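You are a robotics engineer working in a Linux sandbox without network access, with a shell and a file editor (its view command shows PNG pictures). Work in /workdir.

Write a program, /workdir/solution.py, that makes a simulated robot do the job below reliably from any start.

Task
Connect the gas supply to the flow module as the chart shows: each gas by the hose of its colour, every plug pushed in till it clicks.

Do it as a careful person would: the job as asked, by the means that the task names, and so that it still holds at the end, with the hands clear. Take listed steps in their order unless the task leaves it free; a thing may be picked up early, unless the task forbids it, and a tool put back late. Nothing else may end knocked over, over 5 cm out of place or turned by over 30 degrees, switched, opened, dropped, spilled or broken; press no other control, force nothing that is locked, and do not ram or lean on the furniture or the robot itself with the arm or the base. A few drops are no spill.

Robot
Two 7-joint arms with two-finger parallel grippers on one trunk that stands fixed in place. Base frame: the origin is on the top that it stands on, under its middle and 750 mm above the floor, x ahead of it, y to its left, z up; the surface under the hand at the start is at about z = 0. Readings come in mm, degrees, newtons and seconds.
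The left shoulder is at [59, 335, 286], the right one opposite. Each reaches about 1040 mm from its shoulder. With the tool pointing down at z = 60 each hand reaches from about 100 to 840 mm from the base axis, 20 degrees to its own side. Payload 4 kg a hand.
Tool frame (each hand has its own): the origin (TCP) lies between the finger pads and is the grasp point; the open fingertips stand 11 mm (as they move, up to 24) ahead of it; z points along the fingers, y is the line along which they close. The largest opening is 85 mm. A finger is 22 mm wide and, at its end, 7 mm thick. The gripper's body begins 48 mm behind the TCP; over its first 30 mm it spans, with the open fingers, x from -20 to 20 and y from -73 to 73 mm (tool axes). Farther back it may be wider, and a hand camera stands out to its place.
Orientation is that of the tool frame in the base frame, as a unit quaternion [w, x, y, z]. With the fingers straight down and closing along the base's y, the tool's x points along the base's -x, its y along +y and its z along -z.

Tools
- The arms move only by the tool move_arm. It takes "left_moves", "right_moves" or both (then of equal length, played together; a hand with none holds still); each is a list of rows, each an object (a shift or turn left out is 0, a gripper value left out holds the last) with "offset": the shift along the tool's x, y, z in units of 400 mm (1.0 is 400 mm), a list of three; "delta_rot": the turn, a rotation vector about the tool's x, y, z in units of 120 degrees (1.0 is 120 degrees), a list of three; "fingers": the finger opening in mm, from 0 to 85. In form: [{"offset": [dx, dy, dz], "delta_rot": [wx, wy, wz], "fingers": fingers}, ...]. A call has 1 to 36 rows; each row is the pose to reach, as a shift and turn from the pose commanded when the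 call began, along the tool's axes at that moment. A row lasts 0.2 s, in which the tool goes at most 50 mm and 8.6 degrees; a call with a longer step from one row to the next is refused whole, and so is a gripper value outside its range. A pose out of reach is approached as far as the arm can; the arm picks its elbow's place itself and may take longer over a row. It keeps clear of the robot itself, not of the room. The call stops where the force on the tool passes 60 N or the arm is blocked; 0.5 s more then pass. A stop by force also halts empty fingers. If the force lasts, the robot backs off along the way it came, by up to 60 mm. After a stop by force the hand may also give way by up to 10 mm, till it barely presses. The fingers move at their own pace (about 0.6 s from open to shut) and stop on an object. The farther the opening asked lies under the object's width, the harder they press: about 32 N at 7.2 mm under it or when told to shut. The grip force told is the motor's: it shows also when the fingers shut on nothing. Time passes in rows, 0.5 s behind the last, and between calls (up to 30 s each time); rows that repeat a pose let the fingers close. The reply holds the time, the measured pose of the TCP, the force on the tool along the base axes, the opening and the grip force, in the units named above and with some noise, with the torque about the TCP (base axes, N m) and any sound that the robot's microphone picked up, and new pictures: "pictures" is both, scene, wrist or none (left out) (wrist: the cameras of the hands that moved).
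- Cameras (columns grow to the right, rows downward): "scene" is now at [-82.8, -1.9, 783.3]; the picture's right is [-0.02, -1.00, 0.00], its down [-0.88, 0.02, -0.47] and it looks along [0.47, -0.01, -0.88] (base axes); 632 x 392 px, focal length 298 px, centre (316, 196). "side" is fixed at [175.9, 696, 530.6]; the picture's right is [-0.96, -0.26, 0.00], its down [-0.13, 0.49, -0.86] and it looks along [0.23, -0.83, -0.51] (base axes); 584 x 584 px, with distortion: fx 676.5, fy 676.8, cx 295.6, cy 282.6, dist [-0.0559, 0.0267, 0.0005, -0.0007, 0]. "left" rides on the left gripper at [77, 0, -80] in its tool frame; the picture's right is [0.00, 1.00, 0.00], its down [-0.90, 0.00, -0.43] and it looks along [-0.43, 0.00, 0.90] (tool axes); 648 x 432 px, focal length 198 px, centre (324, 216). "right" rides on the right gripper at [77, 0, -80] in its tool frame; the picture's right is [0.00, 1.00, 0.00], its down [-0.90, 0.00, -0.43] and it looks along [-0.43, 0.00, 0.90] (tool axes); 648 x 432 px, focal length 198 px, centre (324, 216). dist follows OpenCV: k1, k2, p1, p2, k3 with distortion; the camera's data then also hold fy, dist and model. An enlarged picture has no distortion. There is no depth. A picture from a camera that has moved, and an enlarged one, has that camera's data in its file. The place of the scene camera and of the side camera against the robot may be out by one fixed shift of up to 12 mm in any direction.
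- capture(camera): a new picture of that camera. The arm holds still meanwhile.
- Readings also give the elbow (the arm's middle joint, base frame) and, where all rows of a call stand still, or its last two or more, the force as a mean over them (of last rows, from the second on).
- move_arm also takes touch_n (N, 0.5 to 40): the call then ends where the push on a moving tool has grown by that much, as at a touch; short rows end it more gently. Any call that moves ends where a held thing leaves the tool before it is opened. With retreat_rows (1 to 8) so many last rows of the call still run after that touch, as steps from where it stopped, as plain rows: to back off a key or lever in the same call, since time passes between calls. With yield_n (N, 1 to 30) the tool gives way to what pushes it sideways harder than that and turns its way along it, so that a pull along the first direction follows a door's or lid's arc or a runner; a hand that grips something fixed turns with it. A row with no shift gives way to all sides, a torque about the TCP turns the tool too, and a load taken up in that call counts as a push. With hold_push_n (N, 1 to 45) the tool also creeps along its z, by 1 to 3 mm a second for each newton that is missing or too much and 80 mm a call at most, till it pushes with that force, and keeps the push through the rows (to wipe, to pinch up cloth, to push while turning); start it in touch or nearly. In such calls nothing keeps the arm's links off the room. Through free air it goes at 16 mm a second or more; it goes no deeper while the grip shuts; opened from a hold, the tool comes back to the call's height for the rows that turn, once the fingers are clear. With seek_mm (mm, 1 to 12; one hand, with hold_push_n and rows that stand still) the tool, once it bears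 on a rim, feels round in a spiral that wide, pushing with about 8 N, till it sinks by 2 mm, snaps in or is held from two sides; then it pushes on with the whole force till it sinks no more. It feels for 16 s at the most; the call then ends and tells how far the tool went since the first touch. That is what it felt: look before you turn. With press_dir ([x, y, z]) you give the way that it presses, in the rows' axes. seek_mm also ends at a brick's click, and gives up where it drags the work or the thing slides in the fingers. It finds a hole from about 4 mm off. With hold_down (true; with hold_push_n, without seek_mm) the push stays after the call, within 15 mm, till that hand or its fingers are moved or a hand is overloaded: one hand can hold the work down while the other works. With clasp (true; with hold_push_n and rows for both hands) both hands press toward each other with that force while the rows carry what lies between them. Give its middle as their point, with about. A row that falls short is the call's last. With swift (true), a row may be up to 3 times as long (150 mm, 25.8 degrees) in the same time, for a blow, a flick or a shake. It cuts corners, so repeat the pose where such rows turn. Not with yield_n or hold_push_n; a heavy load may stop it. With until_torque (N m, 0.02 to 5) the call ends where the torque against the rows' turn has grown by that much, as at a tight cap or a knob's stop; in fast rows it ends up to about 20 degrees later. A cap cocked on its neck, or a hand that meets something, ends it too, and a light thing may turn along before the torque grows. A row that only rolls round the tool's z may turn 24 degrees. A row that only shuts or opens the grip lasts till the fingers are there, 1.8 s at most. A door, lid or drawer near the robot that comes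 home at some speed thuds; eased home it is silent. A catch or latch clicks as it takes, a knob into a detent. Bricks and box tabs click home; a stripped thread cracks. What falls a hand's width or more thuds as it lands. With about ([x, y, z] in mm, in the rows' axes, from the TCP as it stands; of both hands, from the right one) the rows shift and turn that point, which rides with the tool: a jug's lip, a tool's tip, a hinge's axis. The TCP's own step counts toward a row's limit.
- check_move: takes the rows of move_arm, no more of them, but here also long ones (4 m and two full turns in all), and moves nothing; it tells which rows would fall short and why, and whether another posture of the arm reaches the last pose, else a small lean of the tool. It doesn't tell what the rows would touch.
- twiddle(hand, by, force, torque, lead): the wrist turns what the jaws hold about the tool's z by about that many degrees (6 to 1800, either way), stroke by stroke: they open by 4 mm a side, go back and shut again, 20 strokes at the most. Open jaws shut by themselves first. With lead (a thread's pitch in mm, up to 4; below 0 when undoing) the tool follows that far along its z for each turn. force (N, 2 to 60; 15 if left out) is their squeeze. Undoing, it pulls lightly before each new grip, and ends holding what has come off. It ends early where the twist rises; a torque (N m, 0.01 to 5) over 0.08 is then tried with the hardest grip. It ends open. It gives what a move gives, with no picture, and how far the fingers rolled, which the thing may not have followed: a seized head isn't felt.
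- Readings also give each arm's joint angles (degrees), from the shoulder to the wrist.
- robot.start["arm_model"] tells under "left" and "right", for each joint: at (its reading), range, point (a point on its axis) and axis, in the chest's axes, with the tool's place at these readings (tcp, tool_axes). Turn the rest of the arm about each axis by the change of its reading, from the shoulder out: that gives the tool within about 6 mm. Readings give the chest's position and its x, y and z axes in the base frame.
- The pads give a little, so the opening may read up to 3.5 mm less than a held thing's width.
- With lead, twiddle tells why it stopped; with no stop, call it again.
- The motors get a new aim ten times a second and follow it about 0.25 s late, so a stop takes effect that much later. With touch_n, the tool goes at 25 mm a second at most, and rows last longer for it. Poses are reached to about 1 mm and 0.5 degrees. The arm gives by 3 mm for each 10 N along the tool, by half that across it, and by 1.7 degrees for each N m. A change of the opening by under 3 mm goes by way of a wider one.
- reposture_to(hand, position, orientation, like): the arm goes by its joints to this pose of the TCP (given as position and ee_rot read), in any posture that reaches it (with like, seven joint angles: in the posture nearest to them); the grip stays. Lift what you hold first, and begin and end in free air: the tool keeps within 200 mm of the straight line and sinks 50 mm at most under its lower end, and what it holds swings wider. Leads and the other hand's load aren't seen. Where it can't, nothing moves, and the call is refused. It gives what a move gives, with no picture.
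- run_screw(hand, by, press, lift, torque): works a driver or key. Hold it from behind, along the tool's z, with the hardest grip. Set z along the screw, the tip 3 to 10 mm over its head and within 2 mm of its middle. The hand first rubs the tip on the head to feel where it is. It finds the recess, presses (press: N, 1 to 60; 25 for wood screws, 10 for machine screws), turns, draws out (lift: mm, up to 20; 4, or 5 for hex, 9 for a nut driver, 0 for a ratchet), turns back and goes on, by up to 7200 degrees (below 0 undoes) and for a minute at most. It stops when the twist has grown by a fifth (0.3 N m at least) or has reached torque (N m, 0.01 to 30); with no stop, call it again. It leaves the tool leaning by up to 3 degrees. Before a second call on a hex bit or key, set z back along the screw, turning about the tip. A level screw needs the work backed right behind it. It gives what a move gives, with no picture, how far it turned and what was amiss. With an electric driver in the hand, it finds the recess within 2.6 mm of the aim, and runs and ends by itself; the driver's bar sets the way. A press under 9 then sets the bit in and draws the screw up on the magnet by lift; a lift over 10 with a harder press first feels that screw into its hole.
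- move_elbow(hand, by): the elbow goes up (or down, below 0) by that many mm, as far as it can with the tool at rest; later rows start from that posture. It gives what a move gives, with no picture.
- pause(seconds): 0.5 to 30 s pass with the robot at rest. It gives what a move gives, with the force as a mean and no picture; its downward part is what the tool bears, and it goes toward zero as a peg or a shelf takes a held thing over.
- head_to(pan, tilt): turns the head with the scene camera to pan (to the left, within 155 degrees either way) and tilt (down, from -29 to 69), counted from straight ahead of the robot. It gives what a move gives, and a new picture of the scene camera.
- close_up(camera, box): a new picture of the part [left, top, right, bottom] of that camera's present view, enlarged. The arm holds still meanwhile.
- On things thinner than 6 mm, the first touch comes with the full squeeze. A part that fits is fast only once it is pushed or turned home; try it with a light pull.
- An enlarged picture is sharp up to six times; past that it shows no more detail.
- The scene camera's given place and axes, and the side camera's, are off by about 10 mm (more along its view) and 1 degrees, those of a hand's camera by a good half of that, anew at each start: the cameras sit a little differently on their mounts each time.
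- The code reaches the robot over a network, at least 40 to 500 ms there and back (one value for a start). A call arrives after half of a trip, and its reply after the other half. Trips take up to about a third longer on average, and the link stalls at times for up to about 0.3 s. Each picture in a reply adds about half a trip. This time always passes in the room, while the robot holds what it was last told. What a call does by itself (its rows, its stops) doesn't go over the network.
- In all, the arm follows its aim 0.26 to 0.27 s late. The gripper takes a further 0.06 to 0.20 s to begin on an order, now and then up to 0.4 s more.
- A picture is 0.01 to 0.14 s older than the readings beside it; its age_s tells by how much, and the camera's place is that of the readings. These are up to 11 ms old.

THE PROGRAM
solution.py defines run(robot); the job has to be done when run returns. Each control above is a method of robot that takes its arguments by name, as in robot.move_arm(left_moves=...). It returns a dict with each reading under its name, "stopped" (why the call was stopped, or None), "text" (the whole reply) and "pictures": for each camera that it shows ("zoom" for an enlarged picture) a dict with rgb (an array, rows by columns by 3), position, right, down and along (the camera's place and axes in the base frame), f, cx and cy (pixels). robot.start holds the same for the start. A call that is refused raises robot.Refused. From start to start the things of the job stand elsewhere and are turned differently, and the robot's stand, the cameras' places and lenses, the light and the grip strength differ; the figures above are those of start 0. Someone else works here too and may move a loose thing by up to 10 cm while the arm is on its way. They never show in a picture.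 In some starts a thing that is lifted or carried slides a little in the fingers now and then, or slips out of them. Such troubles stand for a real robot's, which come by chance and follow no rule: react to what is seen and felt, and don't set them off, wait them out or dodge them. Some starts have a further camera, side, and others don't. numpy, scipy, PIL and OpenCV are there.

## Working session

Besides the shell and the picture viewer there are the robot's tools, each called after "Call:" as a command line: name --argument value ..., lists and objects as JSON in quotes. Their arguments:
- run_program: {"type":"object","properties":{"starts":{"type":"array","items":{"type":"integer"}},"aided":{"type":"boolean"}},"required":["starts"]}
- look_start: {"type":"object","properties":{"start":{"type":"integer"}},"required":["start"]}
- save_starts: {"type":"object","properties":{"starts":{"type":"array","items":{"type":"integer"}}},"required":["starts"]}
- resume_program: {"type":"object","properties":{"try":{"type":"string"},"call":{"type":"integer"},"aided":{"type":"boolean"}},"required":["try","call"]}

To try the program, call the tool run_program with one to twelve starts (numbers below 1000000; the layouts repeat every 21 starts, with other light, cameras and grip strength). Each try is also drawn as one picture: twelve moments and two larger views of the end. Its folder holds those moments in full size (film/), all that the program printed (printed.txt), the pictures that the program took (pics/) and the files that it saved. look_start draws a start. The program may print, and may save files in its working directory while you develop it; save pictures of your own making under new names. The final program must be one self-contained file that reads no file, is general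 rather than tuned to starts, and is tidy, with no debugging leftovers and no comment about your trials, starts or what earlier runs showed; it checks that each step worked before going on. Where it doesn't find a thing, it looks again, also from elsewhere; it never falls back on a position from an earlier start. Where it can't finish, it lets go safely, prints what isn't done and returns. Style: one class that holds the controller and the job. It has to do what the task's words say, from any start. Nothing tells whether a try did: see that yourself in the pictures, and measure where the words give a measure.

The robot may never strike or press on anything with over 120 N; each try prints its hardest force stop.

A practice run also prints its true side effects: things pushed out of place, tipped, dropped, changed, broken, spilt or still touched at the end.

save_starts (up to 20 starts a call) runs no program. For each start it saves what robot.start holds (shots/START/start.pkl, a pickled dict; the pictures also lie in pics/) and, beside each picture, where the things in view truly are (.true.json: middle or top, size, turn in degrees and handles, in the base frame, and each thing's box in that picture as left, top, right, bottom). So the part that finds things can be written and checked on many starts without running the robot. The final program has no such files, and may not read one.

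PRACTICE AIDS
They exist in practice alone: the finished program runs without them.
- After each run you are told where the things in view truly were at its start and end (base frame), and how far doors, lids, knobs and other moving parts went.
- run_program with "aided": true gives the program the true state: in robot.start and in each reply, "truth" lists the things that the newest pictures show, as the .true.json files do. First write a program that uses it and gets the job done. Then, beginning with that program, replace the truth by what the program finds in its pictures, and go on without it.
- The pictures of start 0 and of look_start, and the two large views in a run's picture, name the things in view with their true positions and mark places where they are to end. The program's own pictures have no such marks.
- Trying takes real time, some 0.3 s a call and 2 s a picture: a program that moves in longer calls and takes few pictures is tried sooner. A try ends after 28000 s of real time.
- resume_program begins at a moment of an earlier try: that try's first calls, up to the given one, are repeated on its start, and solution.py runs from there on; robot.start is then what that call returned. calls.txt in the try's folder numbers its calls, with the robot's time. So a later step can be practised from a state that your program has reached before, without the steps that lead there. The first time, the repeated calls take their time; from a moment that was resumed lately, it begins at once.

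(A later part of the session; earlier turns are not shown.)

```bash
cd /workdir/dev; wc main.py dbg.py; cat main.py | sed -n 1,420p
```

```text
 1048  6990 56418 main.py
   51   511  3663 dbg.py
 1099  7501 60081 total
"""Connect the gas supply to the flow module with the coloured hoses, as the chart shows.

Lengths are in mm and angles in degrees, in the robot's base frame. A tool pose is the array
[x, y, z, yaw, tilt, roll]. At zero angles the fingers point down and the hand's camera is on the
robot's side of them; tilt leans the fingertips forward, away from the camera.
"""
from contextlib import suppress
from types import SimpleNamespace

import cv2
import numpy as np
from scipy import ndimage
from scipy.optimize import least_squares, linear_sum_assignment
from scipy.spatial.transform import Rotation

HANDS = ('left', 'right')
SIDE = {'left': 1, 'right': -1}
PARKED = {'left': np.array([360., 500., 340., 95., -15., 0.]),
          'right': np.array([360., -500., 340., -95., -15., 0.])}
READY = {'left': np.array([270., 120., 330., 50., -5., 0.]),
         'right': np.array([270., -120., 330., -50., -5., 0.])}
SHOULDER = {'left': np.array([60., 332., 286.]), 'right': np.array([60., -332., 286.])}
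UPPER_ARM, FOREARM, WRIST_TO_TCP, ELBOW_SWING = 420.8, 314.4, 309.5, 33.
MAST_RADIUS, ARM_BASE_RADIUS = 62., 75.
FINGERTIP, PAD_HALF_WIDTH = 23.6, 11.
GRIP_TILT, CARRY_HEIGHT, PUSH, HARD_PUSH = 8., 75., 24., 30.
MOST_STEPS = 40

# Places to survey the bench from: distance before the boxes, y, tilt, and how far back the map goes.
VIEWPOINTS = ((160, 0, -5, -20), (200, 130, -20, -130), (200, -130, -20, -130), (120, 60, -5, 0), (120, -60, -5, 0),
              (250, 0, -20, -130))

# Hue and saturation of the five colours, with the bench top taken as neutral.
COLOURS = {'brown': (19, .46), 'red': (0, .63), 'blue': (225, .65), 'green': (135, .5),
           'yellow': (48, .72)}

# The two boxes: a row of five ringed sockets on each front face.
SOCKET_HEIGHT, SOCKET_PITCH, RING_RADIUS = 40., 46., 13.
BOX_HEIGHT, BOX_HALF_WIDTH, CHART_SETBACK = 100., 135., 80.

# A plug, measured along its axis from the middle of its coloured sleeve.
PLUG_RADIUS, SLEEVE_RADIUS, CONE_RADIUS, HOSE_RADIUS = 7., 6.7, 4.55, 2.
SLEEVE_END, HOSE_START, COLLAR_END, PIN_END = 11.4, 19., 18.5, 33.
HOSE_LENGTH = 560.

# The figures 1 to 5 in the chart's type: nine rows of ink, from 0 to 9.
DIGITS = ('014999 899998 538998 018997 018997 029997 039996 039995 049994',
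          '069982 598798 795399 452597 002992 029930 299300 899774 999995',
          '169983 698799 563299 004996 004994 341598 992598 997895 389950',
          '007997 019997 059796 087695 394695 791794 998998 666997 000892',
          '499998 598665 596430 699996 463498 331498 993597 997895 389960')


def tool_axes(pose):
    """The tool's axes (as columns) for one pose or a stack of them."""
    angles = np.asarray(pose, float)[..., 3:] * [1, -1, 1]
    return Rotation.from_euler('ZYX', angles, degrees=True).as_matrix() * [-1, 1, -1]


def heading(yaw):
    """The level unit vector(s) that point along a yaw angle."""
    yaw = np.radians(yaw)
    return np.stack([np.cos(yaw), np.sin(yaw), np.zeros_like(yaw)], -1)


def wrap(angle):
    return (angle + 180) % 360 - 180


def grid(*axes):
    """All combinations of the given values, one to a row."""
    return np.stack(np.meshgrid(*axes, indexing='ij'), -1).reshape(-1, len(axes)).astype(float)


def project(view, points):
    local = (np.asarray(points, float) - view.eye) @ view.axes
    return view.centre + view.f * local[..., :2] / np.maximum(local[..., 2:], 1e-3)


def lookup(image, pixels, outside=0.):
    """Interpolated values of an image at any array of pixel places."""
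    flat = np.clip(pixels.reshape(-1, 2) - .5, -1e4, 1e4).astype(np.float32)
    count = len(flat)
    padded = np.resize(flat, (count // 512 + 1, 512, 2))
    values = cv2.remap(image, padded, None, cv2.INTER_LINEAR, borderValue=(outside,) * 4)
    return values.reshape((-1,) + image.shape[2:])[:count].reshape(pixels.shape[:-1] + image.shape[2:])


def sample(view, image, points, outside=0.):
    return lookup(image, project(view, points), outside)


def remounted(view, fix):
    """The view with its camera shifted by fix[:3] and turned by fix[3:], in the camera's axes."""
    moved = SimpleNamespace(**vars(view))
    moved.eye = view.eye + view.axes @ fix[:3]
    moved.axes = view.axes @ Rotation.from_rotvec(fix[3:], degrees=True).as_matrix()
    return moved


def tints(image):
    """How much (0 to 1) each pixel of a white-balanced image shows of each of the colours."""
    hue, saturation, value = cv2.split(cv2.cvtColor(image.astype(np.float32), cv2.COLOR_RGB2HSV))
    off = np.stack([np.abs(wrap(hue - h)) for h, _ in COLOURS.values()])
    nearest = off.argmin(0)
    clear = np.clip((saturation * value - .03) / .04, 0, 1) * (off.min(0) < 30)
    return {colour: (np.clip((saturation / full - .3) / .4, 0, 1) * clear * (nearest == k)).astype(np.float32)
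            for k, (colour, (_, full)) in enumerate(COLOURS.items())}


def socket_row(box):
    """The five sockets, from left to right, of a box given as [x, y, z, yaw] of the middle one."""
    return box[:3] + np.outer(2 - np.arange(5), SOCKET_PITCH * heading(box[3] + 90))


def find_boxes(view):
    """Both rows of ringed sockets in one view, as [supply, flow module]; None if they don't show."""
    xs, ys = np.arange(300., 640., 2.), np.arange(-520., 520., 2.)
    centres = grid(xs, ys, [SOCKET_HEIGHT])
    turn = np.linspace(0, 2 * np.pi, 12, endpoint=False)
    spokes = np.stack([0 * turn, np.cos(turn), np.sin(turn)], -1)
    image = np.log(view.image + 12)
    ring, around = (sample(view, image, centres[:, None] + radius * spokes) for radius in (9, 16.5))
    step = ring - around
    mean_step = step.mean(1, keepdims=True)
    size = np.linalg.norm(mean_step, axis=2)
    weakest = np.sort((step * mean_step).sum(2) / (size + 1e-6), 1)[:, 1]
    mottle = np.linalg.norm(ring - ring.mean(1, keepdims=True), axis=2).mean(1)
    hole = (ring.mean(1) - sample(view, image, centres)).max(1)
    score = np.clip(np.minimum(weakest - mottle, 2 * hole), 0, .6).reshape(len(xs), len(ys))
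    score = ndimage.maximum_filter(score, (2, 3)).astype(np.float32)
    rows = grid(xs, ys, [SOCKET_HEIGHT], np.arange(-24., 25., 2.))
    rows = rows[np.repeat(score.ravel() > .1, 25)]
    if not len(rows):
        return None
    places = rows[:, None, :2] + (2 - np.arange(5))[:, None] * SOCKET_PITCH * heading(rows[:, None, 3] + 90)[..., :2]
    each = lookup(score, ((places - [xs[0], ys[0]]) / 2 + .5)[..., ::-1])
    merit = each.mean(1) + np.sort(each, 1)[:, 1] - 1e-3 * np.abs(rows[:, 3])
    boxes = []
    for _ in range(2):
        best = merit.argmax()
        if merit[best] < .3:
            return None
        boxes.append(rows[best])
        merit[np.linalg.norm(rows[:, :2] - rows[best, :2], axis=1) < 5 * SOCKET_PITCH] = 0
    return np.array(sorted(boxes, key=lambda box: -np.ptp(ring_colours(view, box), axis=1).mean()))


def ring_colours(view, box):
    """The colours of a box's five rings, each as a share of the ring's brightness."""
    spokes = grid([0], [-6.5, 6.5], [-6.5, 6.5])
    colours = np.median(sample(view, view.image, socket_row(box)[:, None] + spokes), 1)
    return colours / (colours.max(1, keepdims=True) + 1)


def ring_pixel(view, centre, yaw):
    """The exact pixel of a ring's middle, from its outer edge; None unless the whole ring shows."""
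    turn = np.linspace(0, 2 * np.pi, 48, endpoint=False)
    across, up = heading(yaw + 90), np.array([0, 0, 1.])
    spokes = np.outer(np.cos(turn), across) + np.outer(np.sin(turn), up)
    terms = np.stack([np.cos(turn), np.sin(turn), turn * 0 + 1, np.cos(2 * turn), np.sin(2 * turn)], 1)
    for span in (6, 4, 2):
        radii = RING_RADIUS + np.arange(-span, span, .1)
        profiles = sample(view, view.image, centre + spokes[:, None] * radii[:, None], np.nan)
        if np.isnan(profiles).any():
            return None
        slopes = np.linalg.norm(ndimage.gaussian_filter1d(profiles, 4, 1, order=1, mode='nearest'), axis=2)
        edge = radii[slopes.argmax(1)]
        weights = np.ones(len(turn))
        for _ in range(8):
            fit = np.linalg.lstsq(terms * weights[:, None], edge * weights, rcond=None)[0]
            misfit = edge - terms @ fit
            weights = 1 / np.hypot(1, misfit / .3)
        centre = centre + fit[0] * across + fit[1] * up
    whole = (np.abs(misfit) < .5).mean() > .9 and abs(fit[2] - RING_RADIUS) < .9
    return project(view, centre) if whole else None


def adjust(views, boxes):
    """The camera's mounting error and the boxes' places that agree best with the rings in the views."""
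    guess = np.concatenate([np.zeros(6), boxes.ravel()])

    def sockets(values):
        return np.concatenate([socket_row(box) for box in values[6:].reshape(2, 4)])

    def misfit(values, sightings):
        places = sockets(values)
        errors = [(project(remounted(view, values[:6]), places[found]) - pixels).ravel() * 200 / view.f
                  for view, found, pixels in sightings]
        leash = np.concatenate([values[:3] / 8, values[3:6], values[[8, 12]] - SOCKET_HEIGHT])
        return np.concatenate(errors + [.1 * leash])

    for _ in range(3):
        sightings = []
        for view in views:
            seen = remounted(view, guess[:6])
            pixels = [ring_pixel(seen, place, guess[9 + 4 * (k // 5)]) for k, place in enumerate(sockets(guess))]
            found = [k for k, pixel in enumerate(pixels) if pixel is not None]
            if found:
                sightings.append((view, found, np.array([pixels[k] for k in found])))
        if not sightings:
            break
        fit = least_squares(misfit, guess, args=(sightings,), loss='soft_l1', f_scale=.3)
        guess = fit.x
    enough = sum(len(found) > 1 for _, found, _ in sightings) >= 4
    return guess[:6], guess[6:].reshape(2, 4), np.sqrt(np.mean(fit.fun ** 2)) if enough else np.inf


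def chart_bars(view):
    """The pixel boxes (left, top, width, height) of the chart's coloured bars; None unless all show."""
    image = cv2.GaussianBlur(view.image, (0, 0), 1)
    bars = {}
    for colour, tint in tints(image / np.median(image, (0, 1))).items():
        solid = cv2.morphologyEx((tint > .5).astype(np.uint8), cv2.MORPH_OPEN, np.ones((3, 3)))
        blobs = [blob for blob in cv2.connectedComponentsWithStats(solid)[2][1:]
                 if 2.5 < blob[2] / blob[3] < 8 and blob[4] > .4 * blob[2] * blob[3]]
        if not blobs:
            return None
        bars[colour] = max(blobs, key=lambda blob: blob[4])[:4]
    boxes = np.array(list(bars.values()))
    stacked = max(np.ptp(boxes[:, 0]), np.ptp(boxes[:, 2])) < .4 * np.median(boxes[:, 2])
    return bars if stacked else None


def digit_beside(view, bar):
    """The dark figure right of a chart bar, as a 9 by 6 picture of its ink."""
    left, top, width, height = bar
    middle = top + height // 2
    patch = view.image[max(middle - width // 4, 0):middle + width // 4, left + width + 2:left + width * 7 // 5].mean(2)
    if patch.size < 50:
        return None
    ink = np.clip((np.percentile(patch, 80) - patch) / (np.percentile(patch, 80) - patch.min() + 1), 0, 1)
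    blobs = cv2.connectedComponentsWithStats((ink > .5).astype(np.uint8))[2][1:]
    if not len(blobs):
        return None
    x, y, w, h, _ = max(blobs, key=lambda blob: blob[3])
    return cv2.resize(ink[y:y + h, x:x + w], (6, 9), interpolation=cv2.INTER_AREA)


def chart_numbers(view):
    """The flow module's inlet number for each colour as the chart gives it; None if it can't be read."""
    bars = chart_bars(view)
    figures = [digit_beside(view, bar) for bar in (bars or {}).values()]
    if not figures or any(figure is None for figure in figures):
        return None
    shapes = [[int(ink) for ink in digit.replace(' ', '')] for digit in DIGITS]
    likeness = np.corrcoef([figure.ravel() for figure in figures], shapes)[:5, 5:]
    rows, numbers = linear_sum_assignment(-likeness)
    if likeness[rows, numbers].min() < .6:
        return None
    return {colour: int(number) + 1 for colour, number in zip(bars, numbers)}


def top_view(views, low, high, scale):
    """Views from one place merged into a map of the bench between two corners, scale mm to the pixel."""
    eye = views[0].eye
    xs, ys = (np.arange(high[k] - scale / 2, low[k], -scale) for k in (0, 1))
    points = grid(xs, ys, [PLUG_RADIUS]).reshape(len(xs), len(ys), 3)
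    image = np.full(points.shape, np.nan, np.float32)
    for view in views:
        part = sample(view, view.image, points, np.nan)
        white = np.nanmedian(part[::3, ::3], (0, 1))
        image = np.where(np.isnan(image), part / white, image)
    image = np.nan_to_num(image, nan=1.)
    light = np.log(image.mean(2) + .1)
    fine = light - cv2.GaussianBlur(light, (0, 0), 3 / scale)
    top = SimpleNamespace(image=image, white=white, eye=eye, scale=scale, points=points,
                          axes=np.array([[0., -1, 0], [-1, 0, 0], [0, 0, -1]]),
                          f=(eye[2] - PLUG_RADIUS) / scale, centre=(np.array(high) - eye[:2])[::-1] / scale,
                          tint=tints(cv2.GaussianBlur(image, (0, 0), .6)),
                          glint=np.clip(cv2.GaussianBlur(np.abs(fine), (0, 0), 1.2 / scale) / .2, 0, 1))
    top.coloured = sum(top.tint.values())
    return top


def on_top(along, across, radius):
    """Points (along, across, up) on the upper side of a round part of the plug."""
    points = grid(along, across, [0])
    points[:, 2] = np.sqrt(np.maximum(radius ** 2 - points[:, 1] ** 2, 0))
    return points


def plug_likeness(top, colour, poses):
    """How well a level plug of this colour matches the map at each pose [x, y, z, yaw]."""
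    ahead, beside = heading(poses[:, 3])[:, None], heading(poses[:, 3] + 90)[:, None]

    def values(image, part):
        points = poses[:, None, :3] + part[:, :1] * ahead + part[:, 1:2] * beside + part[:, 2:] * [0, 0, 1]
        return sample(top, image, points)

    tint = top.tint[colour]
    sleeve = on_top(np.linspace(-10, 10, 7), np.linspace(-5.8, 5.8, 5), PLUG_RADIUS)
    front = np.concatenate([on_top([13.5, 17], [-4.5, 0, 4.5], PLUG_RADIUS), on_top([23, 27, 31], [0], 3.5)])
    back = np.concatenate([on_top([-14, -17], [0], 4), grid([-14.5], [-5.5, 5.5], [0])])
    own = values(tint, sleeve).mean(1)
    hidden = values(top.coloured, sleeve).mean(1) - own
    hose = values(tint, grid([-22, -25, -28], [-2.5, 0, 2.5], [0])).reshape(-1, 3, 3).max(2).mean(1)
    shine = values(top.glint, front) * (1 - values(top.coloured, front))
    return (own + .4 * hidden + .3 * hose + .4 * shine.mean(1)
            - .6 * values(tint, grid(np.linspace(-10, 10, 5), [-9.5, 9.5], [0])).mean(1)
            - .6 * values(tint, front).mean(1) - .3 * values(tint, back).mean(1))


def fit_plug(top, colour, place):
    """The plug of this colour that best explains the map near a place, with its sleeve's middle as centre."""
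    poses = grid([-5, 0, 5], [-5, 0, 5], [0], np.arange(0, 360, 15)) + [*place, 0]
    likeness = plug_likeness(top, colour, poses)
    first = poses[likeness.argmax()]
    turned = np.abs(wrap(poses[:, 3] - first[3])) > 90
    fits = []
    for pose in (first, poses[turned][likeness[turned].argmax()]):
        for shift, turn in ((2, 6), (1, 3), (.4, 1.2)):
            steps = np.arange(-2, 3)
            near = pose + grid(shift * steps, shift * steps, [0], turn * steps)
            values = plug_likeness(top, colour, near)
            pose = near[values.argmax()]
        fits.append((values.max(), pose))
    (score, pose), (other, _) = sorted(fits, key=lambda fit: -fit[0])
    return SimpleNamespace(colour=colour, centre=pose[:3], yaw=wrap(pose[3]), score=score, margin=score - other)


def find_plugs(top, colour, ignored):
    """The plugs of one colour on the map, best match first, but for any that show at the ignored places."""
    mass, surround = (cv2.GaussianBlur(top.tint[colour], (0, 0), size / top.scale) for size in (4.5, 14))
    peaks = (mass == ndimage.maximum_filter(mass, int(12 / top.scale))) & (mass > .38) & (mass - surround > .2)
    plugs = []
    for place in top.points[peaks][np.argsort((surround - mass)[peaks])][:8]:
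        known = [plug.centre for plug in plugs] + list(ignored)
        if any(np.linalg.norm(project(top, place) - project(top, other)) * top.scale < 13 for other in known):
            continue
        plug = fit_plug(top, colour, place)
        if plug.score > 1.05 and all(np.linalg.norm(plug.centre - other.centre) > 12 for other in plugs):
            plugs.append(plug)
    return sorted(plugs, key=lambda plug: -plug.score)


def trace_hose(top, plug, steps=40):
    """Points [x, y, z, yaw] every 5 mm along a plug's hose, from the plug on, as far as it shows."""
    tint = cv2.GaussianBlur(top.tint[plug.colour], (0, 0), 1.2 / top.scale)
    evidence = np.maximum(tint, .4 * top.coloured)
    start = plug.centre - HOSE_START * heading(plug.yaw)
    paths, merit = np.array([[[*start, plug.yaw + 180]]]), np.zeros(1)
    bends = np.arange(-27., 28., 4.5)
    for k in range(steps):
        ends = np.repeat(paths[:, -1], len(bends), 0)
        ends[:, 3] += np.tile(bends, len(paths))
        ends[:, :3] += 5 * heading(ends[:, 3])
        ends[:, 2] = max(HOSE_RADIUS, start[2] * (1 - k / 18))
        gain = np.repeat(merit, len(bends)) + sample(top, evidence, ends[:, :3]) - np.tile(bends / 45, len(paths)) ** 2
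        order = np.argsort(-gain)
        distinct = np.unique(np.round(ends[order] / [1.5, 1.5, 1, 9]), axis=0, return_index=True)[1]
        keep = order[np.sort(distinct)[:40]]
        paths, merit = np.concatenate([paths[keep // len(bends)], ends[keep, None]], 1), gain[keep]
    hose = paths[0]
    lost = [k for image, span in ((evidence, 3), (tint, 8))
            for k in np.flatnonzero(np.convolve(sample(top, image, hose[:, :3]), np.ones(span) / span, 'valid') < .2)]
    return hose[:max(min(lost, default=len(hose)), 1)]


def stand_in(colour, centre, yaw):
    """A plug that is supposed at a place, and not seen there."""
    return SimpleNamespace(colour=colour, centre=centre, yaw=yaw, score=0.)


def far_end(top, plugs):
    """A stand-in for the plug at the far end of the longest hose that leads off from any of these; None if none does."""
    hose = max((trace_hose(top, plug, int(HOSE_LENGTH / 5)) for plug in plugs), key=len)
    return stand_in(plugs[0].colour, hose[-1, :3] + HOSE_START * heading(hose[-1, 3]), hose[-1, 3]) if len(hose) > 8 else None


def covered_by(top, plugs, hose=()):
    """A map with ones where these plugs and this traced hose lie."""
    lines = [(plug.centre + np.outer(ends, heading(plug.yaw)), radius) for plug in plugs
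             for ends, radius in (((-6, COLLAR_END - 5), PLUG_RADIUS), ((2 - HOSE_START, PIN_END - 3), 3.5))]
    covered = np.zeros_like(top.coloured)
    for points, radius in lines + [(hose[k:k + 2, :3], HOSE_RADIUS) for k in range(len(hose) - 1)]:
        cv2.line(covered, *project(top, points).astype(int).tolist(), 1, int(2 * radius / top.scale))
    return covered


def socket_gap(top, colour, socket, yaw):
    """How far the plug of this colour stands out from being home in a socket; None if it isn't in it."""
    gaps = np.arange(-3, 14, .2)
    centres = socket - (COLLAR_END + gaps)[:, None] * heading(yaw)
    axes = np.stack([heading(yaw), heading(yaw + 90), [0, 0, 1]])

    def tint(along, across, radius=PLUG_RADIUS):
        return sample(top, top.tint[colour], centres[:, None] + on_top(along, across, radius) @ axes).mean(1)

    across = [-3, -1.5, 0, 1.5, 3]
    sleeve = tint(np.linspace(-9, 9, 7), [-4.5, -2, 0, 2, 4.5])
    front = tint(SLEEVE_END - np.array([.4, 1, 2]), across) - tint(SLEEVE_END + np.array([.4, 1, 2]), across)
    back = tint([.4 - SLEEVE_END, 1 - SLEEVE_END], across) - tint([-13, -14.5, -16], [-2, 0, 2], 4)
    match = sleeve + front + .5 * back
    best = match.argmax()
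    return gaps[best] if sleeve[best] > .6 and match[best] > 1 else None


def sleeve_edges(margin):
    """Points (along, across, up) just inside and just outside those edges of the sleeve that show from behind."""
    def arc(along, radius, angles):
        points = grid(along, np.radians(angles))
        return np.stack([points[:, 0], radius * np.sin(points[:, 1]), radius * np.cos(points[:, 1])], 1)

    upper, lower = np.linspace(-60, 60, 11), [-132, -122, -112, -102, -95, 95, 102, 112, 122, 132]
    return [np.concatenate([arc([SLEEVE_END + 1.5 * out], SLEEVE_RADIUS, upper), arc([-SLEEVE_END], CONE_RADIUS - out, upper),
                            arc([-SLEEVE_END], SLEEVE_RADIUS + out, lower)]) for out in (-margin, margin)]


def fit_hold(view, colour, expected):
    """How a plug sits in the fingers, from a white-balanced view in the tool's frame; None if not properly.

    A hold is [x, y, z, tilt]: the sleeve's middle in the tool's frame, and the tilt that sets the plug level.
    """
    tint = tints(cv2.GaussianBlur(view.image, (0, 0), 1.5))

    def seen(image, holds, part):
        tilt = np.radians(holds[:, 3])
        sin, cos, zero = np.sin(tilt), np.cos(tilt), 0 * tilt
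        axes = np.array([[-cos, zero, sin], [zero, zero + 1, zero], [-sin, zero, -cos]]).transpose(2, 0, 1)
```

```bash
cd /workdir/dev; sed -n 420,760p main.py
```

```text
        axes = np.array([[-cos, zero, sin], [zero, zero + 1, zero], [-sin, zero, -cos]]).transpose(2, 0, 1)
        return sample(view, image, holds[:, None, :3] + part @ axes).mean(1)

    body = on_top(np.linspace(-9, 9, 7), [-4, 0, 4], PLUG_RADIUS)
    sight = np.append(expected[:3] - view.eye, 0) / np.linalg.norm(expected[:3] - view.eye)
    moves = np.array([sight, [0, 1, 0, 0], [sight[2], 0, -sight[0], 0], [0, 0, 0, 1]])
    near = np.arange(-3, 4)
    hold = expected
    for margin, steps in ((.9, ([-3, 0, 3], [-2, -1, 0, 1, 2], np.arange(-9, 9, .6), np.arange(-24, 25, 3))),
                          (.5, (near, .25 * near, .25 * near, near)), (.25, (.4 * near, .08 * near, .08 * near, .4 * near))):
        holds = hold + grid(*steps) @ moves
        inside, outside = (seen(tint[colour], holds, part) for part in sleeve_edges(margin))
        match = inside - outside + .5 * seen(tint[colour], holds, body)
        best = (match - .008 * (holds[:, 2] - expected[2]) ** 2 - .002 * np.abs(holds[:, 3] - expected[3])).argmax()
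        hold = holds[best]
    foreign = seen(sum(tint.values()) - tint[colour], hold[None], on_top(np.arange(-10, 18), [-3, 3], PLUG_RADIUS))
    return hold if match[best] > .75 and foreign[0] < .2 else None


def carrying(hold, centre, yaw):
    """The tool pose that puts a held plug level, with its sleeve's middle at a point."""
    pose = np.array([0, 0, 0, yaw, hold[3], 0.])
    pose[:3] = centre - tool_axes(pose) @ hold[:3]
    return pose


def touching(places, yaws, tilts):
    """Tool poses with the fingertips on the bench, either side of things that lie at these places."""
    tilt = np.radians(tilts)
    height = FINGERTIP * np.cos(tilt) + PAD_HALF_WIDTH * np.abs(np.sin(tilt))
    level = places[:, :2] - ((height - PLUG_RADIUS) * np.tan(tilt))[:, None] * heading(yaws)[:, :2]
    return np.column_stack([level, height, yaws, tilts, 0 * tilts])


def raised(pose, height):
    return pose + [0, 0, height, 0, 0, 0]


def gripper_outline(poses, openings):
    """Points on the outside of the fingers, the gripper's body, the wrist and the camera, for each pose."""
    sections = [(11, 7, 24), (11, 13, 14), (13, 15, 0), (14, 17, -13), (14, 31, -27), (18, 42, -48), (20, 52, -70)]
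    fingers = np.concatenate([grid([-x, x], [-y, 0, y], [z]) for x, y, z in sections])
    wrist = [47 * heading(yaw) - [0, 0, back] for yaw in range(0, 360, 45) for back in (85, 160, 260)]
    points = np.concatenate([fingers, wrist, grid([45, 75, 105], [-30, 30], [-110, -68])])
    spread = np.zeros_like(points)
    spread[:len(fingers), 1] = np.sign(fingers[:, 1]) / 2
    local = points + np.reshape(openings, (-1, 1, 1)) * spread
    return poses[:, None, :3] + local @ tool_axes(poses).transpose(0, 2, 1)


def postures(hand, poses):
    """The joint angles that reach each pose with the elbow swung outward, well clear of the head."""
    axes = tool_axes(poses)
    line = poses[:, :3] - WRIST_TO_TCP * axes[:, :, 2] - SHOULDER[hand]
    span = np.linalg.norm(line, axis=1)
    lift = np.arccos(np.clip((UPPER_ARM ** 2 + span ** 2 - FOREARM ** 2) / (2 * UPPER_ARM * span), -1, 1))
    bend = np.arccos(np.clip((span ** 2 - UPPER_ARM ** 2 - FOREARM ** 2) / (2 * UPPER_ARM * FOREARM), -1, 1))
    swing = np.full(len(poses), -SIDE[hand] * np.radians(ELBOW_SWING))
    upper = (Rotation.from_euler('ZYZ', np.column_stack([np.arctan2(line[:, 1], line[:, 0]), np.arccos(line[:, 2] / span), swing]))
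             * Rotation.from_rotvec(np.outer(-lift, [0, 1, 0])))
    wrist = (upper * Rotation.from_rotvec(np.outer(bend, [0, 1, 0]))).inv() * Rotation.from_matrix(axes * [-1, -1, 1])
    joints = np.column_stack([upper.as_euler('ZYZ'), bend, wrist.as_euler('ZYZ')])
    return np.degrees(joints) * [-SIDE[hand], 1, SIDE[hand], 1, SIDE[hand], 1, SIDE[hand]]


def within_wrist_range(hand, poses):
    """The poses with their yaw counted as this arm's wrist can take it, and the degrees that its joints have to spare."""
    joints = postures(hand, poses)
    usual = SIDE[hand] * (80 - joints[:, 6])
    poses = poses.copy()
    poses[:, 3] = usual + wrap(poses[:, 3] - usual)
    return poses, np.minimum.reduce([170 - np.abs(joints[:, 6]), 6 * (145 - joints[:, 3]), 3 * (joints[:, 3] - 20)])


def grips_on(plug, hose):
    """Ways to take a plug by its sleeve, or else by its hose, each with a cost for its awkwardness.

    A grip's reach is the length from the fingers to the sleeve's middle: 0 for a grip on the sleeve.
    Its run is how far along the plug the open fingers come down, to plough from there to the sleeve.
    """
    shift, skew, tilt, gape, run = grid([0, -3.5, -7], np.arange(-50, 51, 10), [GRIP_TILT, 18], [20, 25],
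                                        [0, 18, 30, 42, -18, -30, -42]).T
    cost = ((skew / 28) ** 2 - shift / 12 + (tilt - GRIP_TILT) / 16 + (25 - gape) / 20
            + (run != 0) * (.4 + np.abs(run) / 90 + np.abs(skew) / 40) + (run < 0) * tilt / 30)
    ways = [np.column_stack([plug.centre + np.outer(shift, heading(plug.yaw)), plug.yaw + skew, tilt, gape + .48 * np.abs(skew),
                             0 * run, run, plug.yaw + 0 * run, cost + (0 if plug.score else np.inf)])]
    skew, flip, tilt, gape = grid(np.arange(-60, 61, 15), [0, 180], [0, 8, 16], [13, 20]).T
    for k in range(3, len(hose), 2):
        reach, line = HOSE_START + 5 * k + 0 * skew, hose[k, 3] + 180 + 0 * skew
        cost = 3 + reach / 50 + (skew / 40) ** 2 + tilt / 16 + (20 - gape) / 14
        ways.append(np.column_stack([np.tile(hose[k, :3], (len(skew), 1)), line + skew + flip, tilt, gape + .5 * np.abs(skew),
                                     reach, 0 * skew, line, cost]))
    ways = np.concatenate(ways)
    places, (yaws, tilts, openings, reaches, runs, lines, costs) = ways[:, :3], ways[:, 3:].T
    return SimpleNamespace(places=places, poses=touching(places, yaws, tilts), openings=openings, reaches=reaches,
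                           runs=runs[:, None] * heading(lines), lines=lines, costs=costs)


def crowding(top, grips, plug, hose, others):
    """For each grip, a cost for what lies under and between the fingers where they come down, and in their way."""
    own, bodies = covered_by(top, [plug], hose), covered_by(top, others)
    apart = 1 - cv2.dilate(own, np.ones((int(4 / top.scale) + 1,) * 2))
    clutter = np.maximum.reduce([top.coloured - top.tint[plug.colour], top.coloured * apart, bodies])
    along, share, out = np.concatenate([grid(np.linspace(-12, 12, 9), [side / 2], side * np.array([0, 2.5, 5, 7.5]))
                                        for side in (-1, 1)] + [grid(np.linspace(-12, 12, 9), np.linspace(-.42, .42, 8), [0])]).T
    under = np.abs(share) == .5
    footprints = (grips.places[:, None] + along[:, None] * heading(grips.poses[:, None, 3])
                  + (share * grips.openings[:, None] + out)[..., None] * heading(grips.poses[:, None, 3] + 90))
    maps = np.dstack([own, clutter, bodies])
    first, midway, last = (np.moveaxis(sample(top, maps, footprints + part * grips.runs[:, None]), 2, 0) for part in (1, .5, 0))
    landing = 2 * first[1][:, under].max(1) + 4 * first[1][:, under].mean(1) + 12 * first[1][:, ~under].mean(1) + 5 * first[2].max(1)
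    on_own = np.maximum.reduce([first[0], midway[0], last[0]])[:, under].max(1)
    return (landing + 2 * on_own) * np.where(grips.reaches > 0, 2, 1) + 2 * last[1].mean(1) + last[2].max(1)


def shifted(poses, shifts):
    return poses + np.concatenate([shifts, 0 * shifts], -1)


class HoseJob:
    """The controller of both arms and the job that they do."""

    def __init__(self, robot):
        self.robot = robot
        self.reading = robot.start
        self.aim = {hand: self.measured(hand, 0.) for hand in HANDS}
        self.hand = None
        self.lens = {}
        for hand in HANDS:
            view, axes = self.as_view(robot.start['pictures'][hand]), tool_axes(self.aim[hand])
            view.eye, view.axes = (view.eye - self.aim[hand][:3]) @ axes, axes.T @ view.axes
            self.lens[hand] = view
        self.fix = {hand: np.zeros(6) for hand in HANDS}
        self.pad_offset = dict.fromkeys(HANDS, 0.)
        self.boxes_seen_by = {}
        self.white = np.ones(3)
        self.gas = {}
        self.seated = set()
        self.pressed = set()
        self.heard_pop = False
        self.tried = []

    # ---- Motion

    def measured(self, hand, near_yaw):
        """The hand's pose as last read, its yaw counted from the nearest full turn."""
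        w, x, y, z = self.reading[hand + '_ee_rot']
        axes = Rotation.from_quat([x, y, z, w]).as_matrix()
        yaw, pitch, roll = Rotation.from_matrix(axes * [-1, 1, -1]).as_euler('ZYX', degrees=True)
        return np.array([*self.reading[hand + '_position'], near_yaw + wrap(yaw - near_yaw), -pitch, roll])

    def rows(self, hand, path):
        """A list of poses as rows of move_arm."""
        start = self.aim[hand]
        axes = tool_axes(start)
        return [{'offset': ((pose[:3] - start[:3]) @ axes / 400).tolist(),
                 'delta_rot': (Rotation.from_matrix(axes.T @ tool_axes(pose)).as_rotvec(degrees=True) / 120).tolist()}
                for pose in path]

    def path(self, hand, goals, step, turn=8.):
        """Poses from the hand's aim through the goals, at most step mm and turn degrees apart."""
        path = [self.aim[hand]]
        for goal in goals:
            start, change = path[-1], goal - path[-1]
            count = int(max(np.linalg.norm(change[:3]) / step, np.linalg.norm(change[3:]) / turn)) + 1
            path += [start + change * k / count for k in range(1, count + 1)]
        return path[1:]

    def play(self, paths, fingers=None, rest=2, **options):
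        """Run the hands' paths together and let them settle. True if nothing stopped them."""
        count = max(map(len, paths.values())) + rest
        paths = {hand: path + path[-1:] * (count - len(path)) for hand, path in paths.items()}
        for first in range(0, count, 36):
            moves = {hand + '_moves': self.rows(hand, path[first:first + 36]) for hand, path in paths.items()}
            if fingers is not None:
                moves[self.hand + '_moves'][0]['fingers'] = fingers
            self.reading = self.robot.move_arm(**moves, **options)
            self.heard_pop |= 'pop' in str(self.reading.get('heard'))
            for hand, path in paths.items():
                self.aim[hand] = path[first:first + 36][-1]
            if self.reading['stopped']:
                break
        arrived = not self.reading['stopped']
        for hand in paths:
            at = self.measured(hand, self.aim[hand][3])
            arrived &= np.abs(at - paths[hand][-1]).max() < 6
            self.aim[hand] = at
        return arrived

    def move(self, *goals, step=45., **options):
        """Move the working hand through the goals."""
        return self.play({self.hand: self.path(self.hand, goals, step)}, **options)

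    def bring(self, hand, pose, fingers):
        """Make this the working hand and take it to a pose in free air, elbow outward. The other hand parks."""
        if hand != self.hand:
            goals = {hand: READY[hand], self.hand: PARKED.get(self.hand)}
            self.play({each: self.path(each, [goal], 45.) for each, goal in goals.items() if each}, rest=0)
            self.hand = hand
        above = raised(pose, max(170 - pose[2], 0))
        x, y, z, w = Rotation.from_matrix(tool_axes(above)).as_quat()
        with suppress(self.robot.Refused):
            self.reading = self.robot.reposture_to(hand=hand, position=above[:3].tolist(), orientation=[w, x, y, z],
                                                   like=postures(hand, above[None])[0].tolist())
            self.aim[hand] = self.measured(hand, pose[3])
        return self.move(pose, fingers=fingers, rest=3)

    def park_both(self):
        paths = {}
        for hand, pose in self.aim.items():
            back = np.array([min(pose[0], PARKED[hand][0]), pose[1], max(pose[2], 250), pose[3] + 25 * SIDE[hand], 0, 0])
            paths[hand] = self.path(hand, [back, PARKED[hand]] if abs(pose[1]) < 400 else [PARKED[hand]], 45.)
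        self.play(paths)
        self.hand = None

    def in_reach(self, *goals):
        rows = self.rows(self.hand, self.path(self.hand, goals, 120., 30.))
        return 'every row is in reach' in self.robot.check_move(**{self.hand + '_moves': rows})['text']

    def ease(self, *goals, force=5):
        """Move slowly through the goals, but stop at a touch. True if there was none."""
        return self.move(*goals, step=5., rest=1, touch_n=force)

    def grip(self):
        """Shut the fingers, and give the width of what is between them."""
        self.reading = self.robot.move_arm(**{self.hand + '_moves': [{'fingers': 0}]})
        return self.width

    @property
    def width(self):
        return self.reading[self.hand + '_grip_width']

    def let_go(self, opening=26):
        """Open the fingers and draw them back, clear of what they held."""
        pose = self.aim[self.hand]
        self.move(pose, fingers=max(opening, self.width), rest=1)
        away = shifted(pose, -30 * tool_axes(pose)[:, 2])
        self.move(away, raised(away, max(120 - pose[2], 20)), step=30., rest=0)

    def clearance(self, poses, openings):
        """How far the hand stays, at each pose, from the boxes, the chart, the seated plugs and the robot."""
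        points = gripper_outline(poses, openings)
        level, height = points[..., :2], points[..., 2]
        gaps = [np.linalg.norm(level, axis=2) - MAST_RADIUS]
        gaps += [np.linalg.norm(level - base[:2], axis=2) - ARM_BASE_RADIUS for base in SHOULDER.values()]
        for index, box in enumerate(self.boxes):
            before, aside = (box[:3] - points) @ heading(box[3]), (points - box[:3]) @ heading(box[3] + 90)
            gaps += [np.maximum.reduce([before, height - BOX_HEIGHT - 4, np.abs(aside) - 250]), before + CHART_SETBACK]
            gaps += [np.maximum.reduce([before - 55, np.abs(aside - (2 - k) * SOCKET_PITCH) - 12, height - box[2] - 10])
                     for k in range(5) if (index, k) in self.seated]
        return np.min(gaps, (0, 2))

    # ---- Pictures

    @staticmethod
    def as_view(picture):
        return SimpleNamespace(image=picture['rgb'].astype(np.float32), eye=np.array(picture['position'], float),
                               axes=np.stack([picture['right'], picture['down'], picture['along']], 1),
                               f=picture['f'], centre=np.array([picture['cx'], picture['cy']]))

    def zoom(self, camera, whole, pixels):
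        """An enlarged view of that part of the camera's whole view which holds these pixels."""
        size = np.array(whole.image.shape[1::-1])
        pixels = np.clip(pixels, 0, size)
        half = np.maximum(np.ptp(pixels, axis=0) / size, 1 / 6).max() * size / 2
        middle = np.clip((pixels.min(0) + pixels.max(0)) / 2, half, size - half)
        box = [int(round(edge)) for edge in (*(middle - half), *(middle + half))]
        return self.as_view(self.robot.close_up(camera=camera, box=box)['pictures']['zoom'])

    def raw_look(self, points):
        """The working hand's enlarged view of these points, with the camera where it is said to be."""
        pose, whole = self.aim[self.hand], SimpleNamespace(**vars(self.lens[self.hand]))
        whole.eye, whole.axes = pose[:3] + tool_axes(pose) @ whole.eye, tool_axes(pose) @ whole.axes
        return self.zoom(self.hand, whole, project(remounted(whole, self.fix[self.hand]), points))

    def look(self, points):
        return remounted(self.raw_look(points), self.fix[self.hand])

    # ---- The sockets

    @property
    def boxes(self):
        return self.boxes_seen_by[self.hand]

    def calibrate(self, hand):
        """Find the sockets with this hand's camera, and from several views its true mounting too."""
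        for x, y, z, tilt in ((330, 0, 200, 28), (300, 30, 240, 32), (360, -30, 260, 20), (250, 0, 200, 28)):
            self.bring(hand, np.array([x, y, z, 0., tilt, 0.]), 85)
            wide = self.raw_look(grid([x + 60, x + 200], [y - 380, y + 380], [SOCKET_HEIGHT]))
            boxes = find_boxes(wide)
            if boxes is not None:
                break
        else:
            return False
        views = [wide]
        order = (0, 1) if hand == 'right' else (1, 0)
        for index, turn in zip(np.repeat(order, 2), (0, 40, -40, 0) if hand == 'right' else (0, -40, 40, 0)):
            box = boxes[index]
            stand = box[:3] - 50 * heading(box[3]) - 30 * heading(box[3] + turn) + [0, 0, 100]
            self.move(np.array([*stand, box[3] + turn, 12., 0.]), rest=3)
            views.append(self.raw_look((socket_row(box)[:, None] + grid([0], [-24, 24], [-24, 24])).reshape(-1, 3)))
        self.fix[hand], self.boxes_seen_by[hand], error = adjust(views, boxes)
        return error < .3

    def socket(self, socket):
        """The place and the yaw of a socket, which is named by its box and its count from the left."""
        box = self.boxes[socket[0]]
        return socket_row(box)[socket[1]], box[3]

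    def from_boxes(self, point):
        """How far a point on the bench lies before the boxes, or beside them."""
        return min(max((box[:3] - point) @ heading(box[3]), abs((box[:3] - point) @ heading(box[3] + 90)) - BOX_HALF_WIDTH)
                   for box in self.boxes)

    def read_chart(self):
        """The flow module's inlet number for each colour, or None."""
        for pan, tilt, far in ((0, 42, 640), (0, 36, 700), (10, 45, 640), (-10, 45, 640), (0, 30, 900)):
            whole = self.as_view(self.robot.head_to(pan=pan, tilt=tilt)['pictures']['scene'])
            numbers = chart_numbers(self.zoom('scene', whole, project(whole, grid([480, far], [-300, 300], [90, 440]))))
            if numbers:
                return numbers
        return None

    def assign_gases(self, numbers):
        """Give each outlet the colour of its ring, and each inlet the colour that the chart gives its number."""
        supply = self.boxes[0]
        self.move(np.array([*(supply[:3] - 90 * heading(supply[3]) + [0, 0, 110]), supply[3], 12., 0.]), rest=3)
        view = self.look((socket_row(supply)[:, None] + grid([0], [-24, 24], [-24, 24])).reshape(-1, 3))
        face = sample(view, view.image, socket_row(supply)[:4] - SOCKET_PITCH / 2 * heading(supply[3] + 90))
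        view.image = view.image / np.median(face, 0) * 128
        shown = np.array([tint[0] for tint in tints(ring_colours(view, supply)[None]).values()])
        colours, outlets = linear_sum_assignment(-shown)
        for colour, outlet in zip(COLOURS, outlets):
            self.gas[0, int(outlet)] = self.gas[1, numbers[colour] - 1] = colour
        return shown[colours, outlets].min() > .3

    # ---- The bench

    def survey(self, distance, y, tilt, rear):
        """A map of the whole bench before the boxes, as seen from high above."""
        face = self.boxes[:, 0].mean()
```

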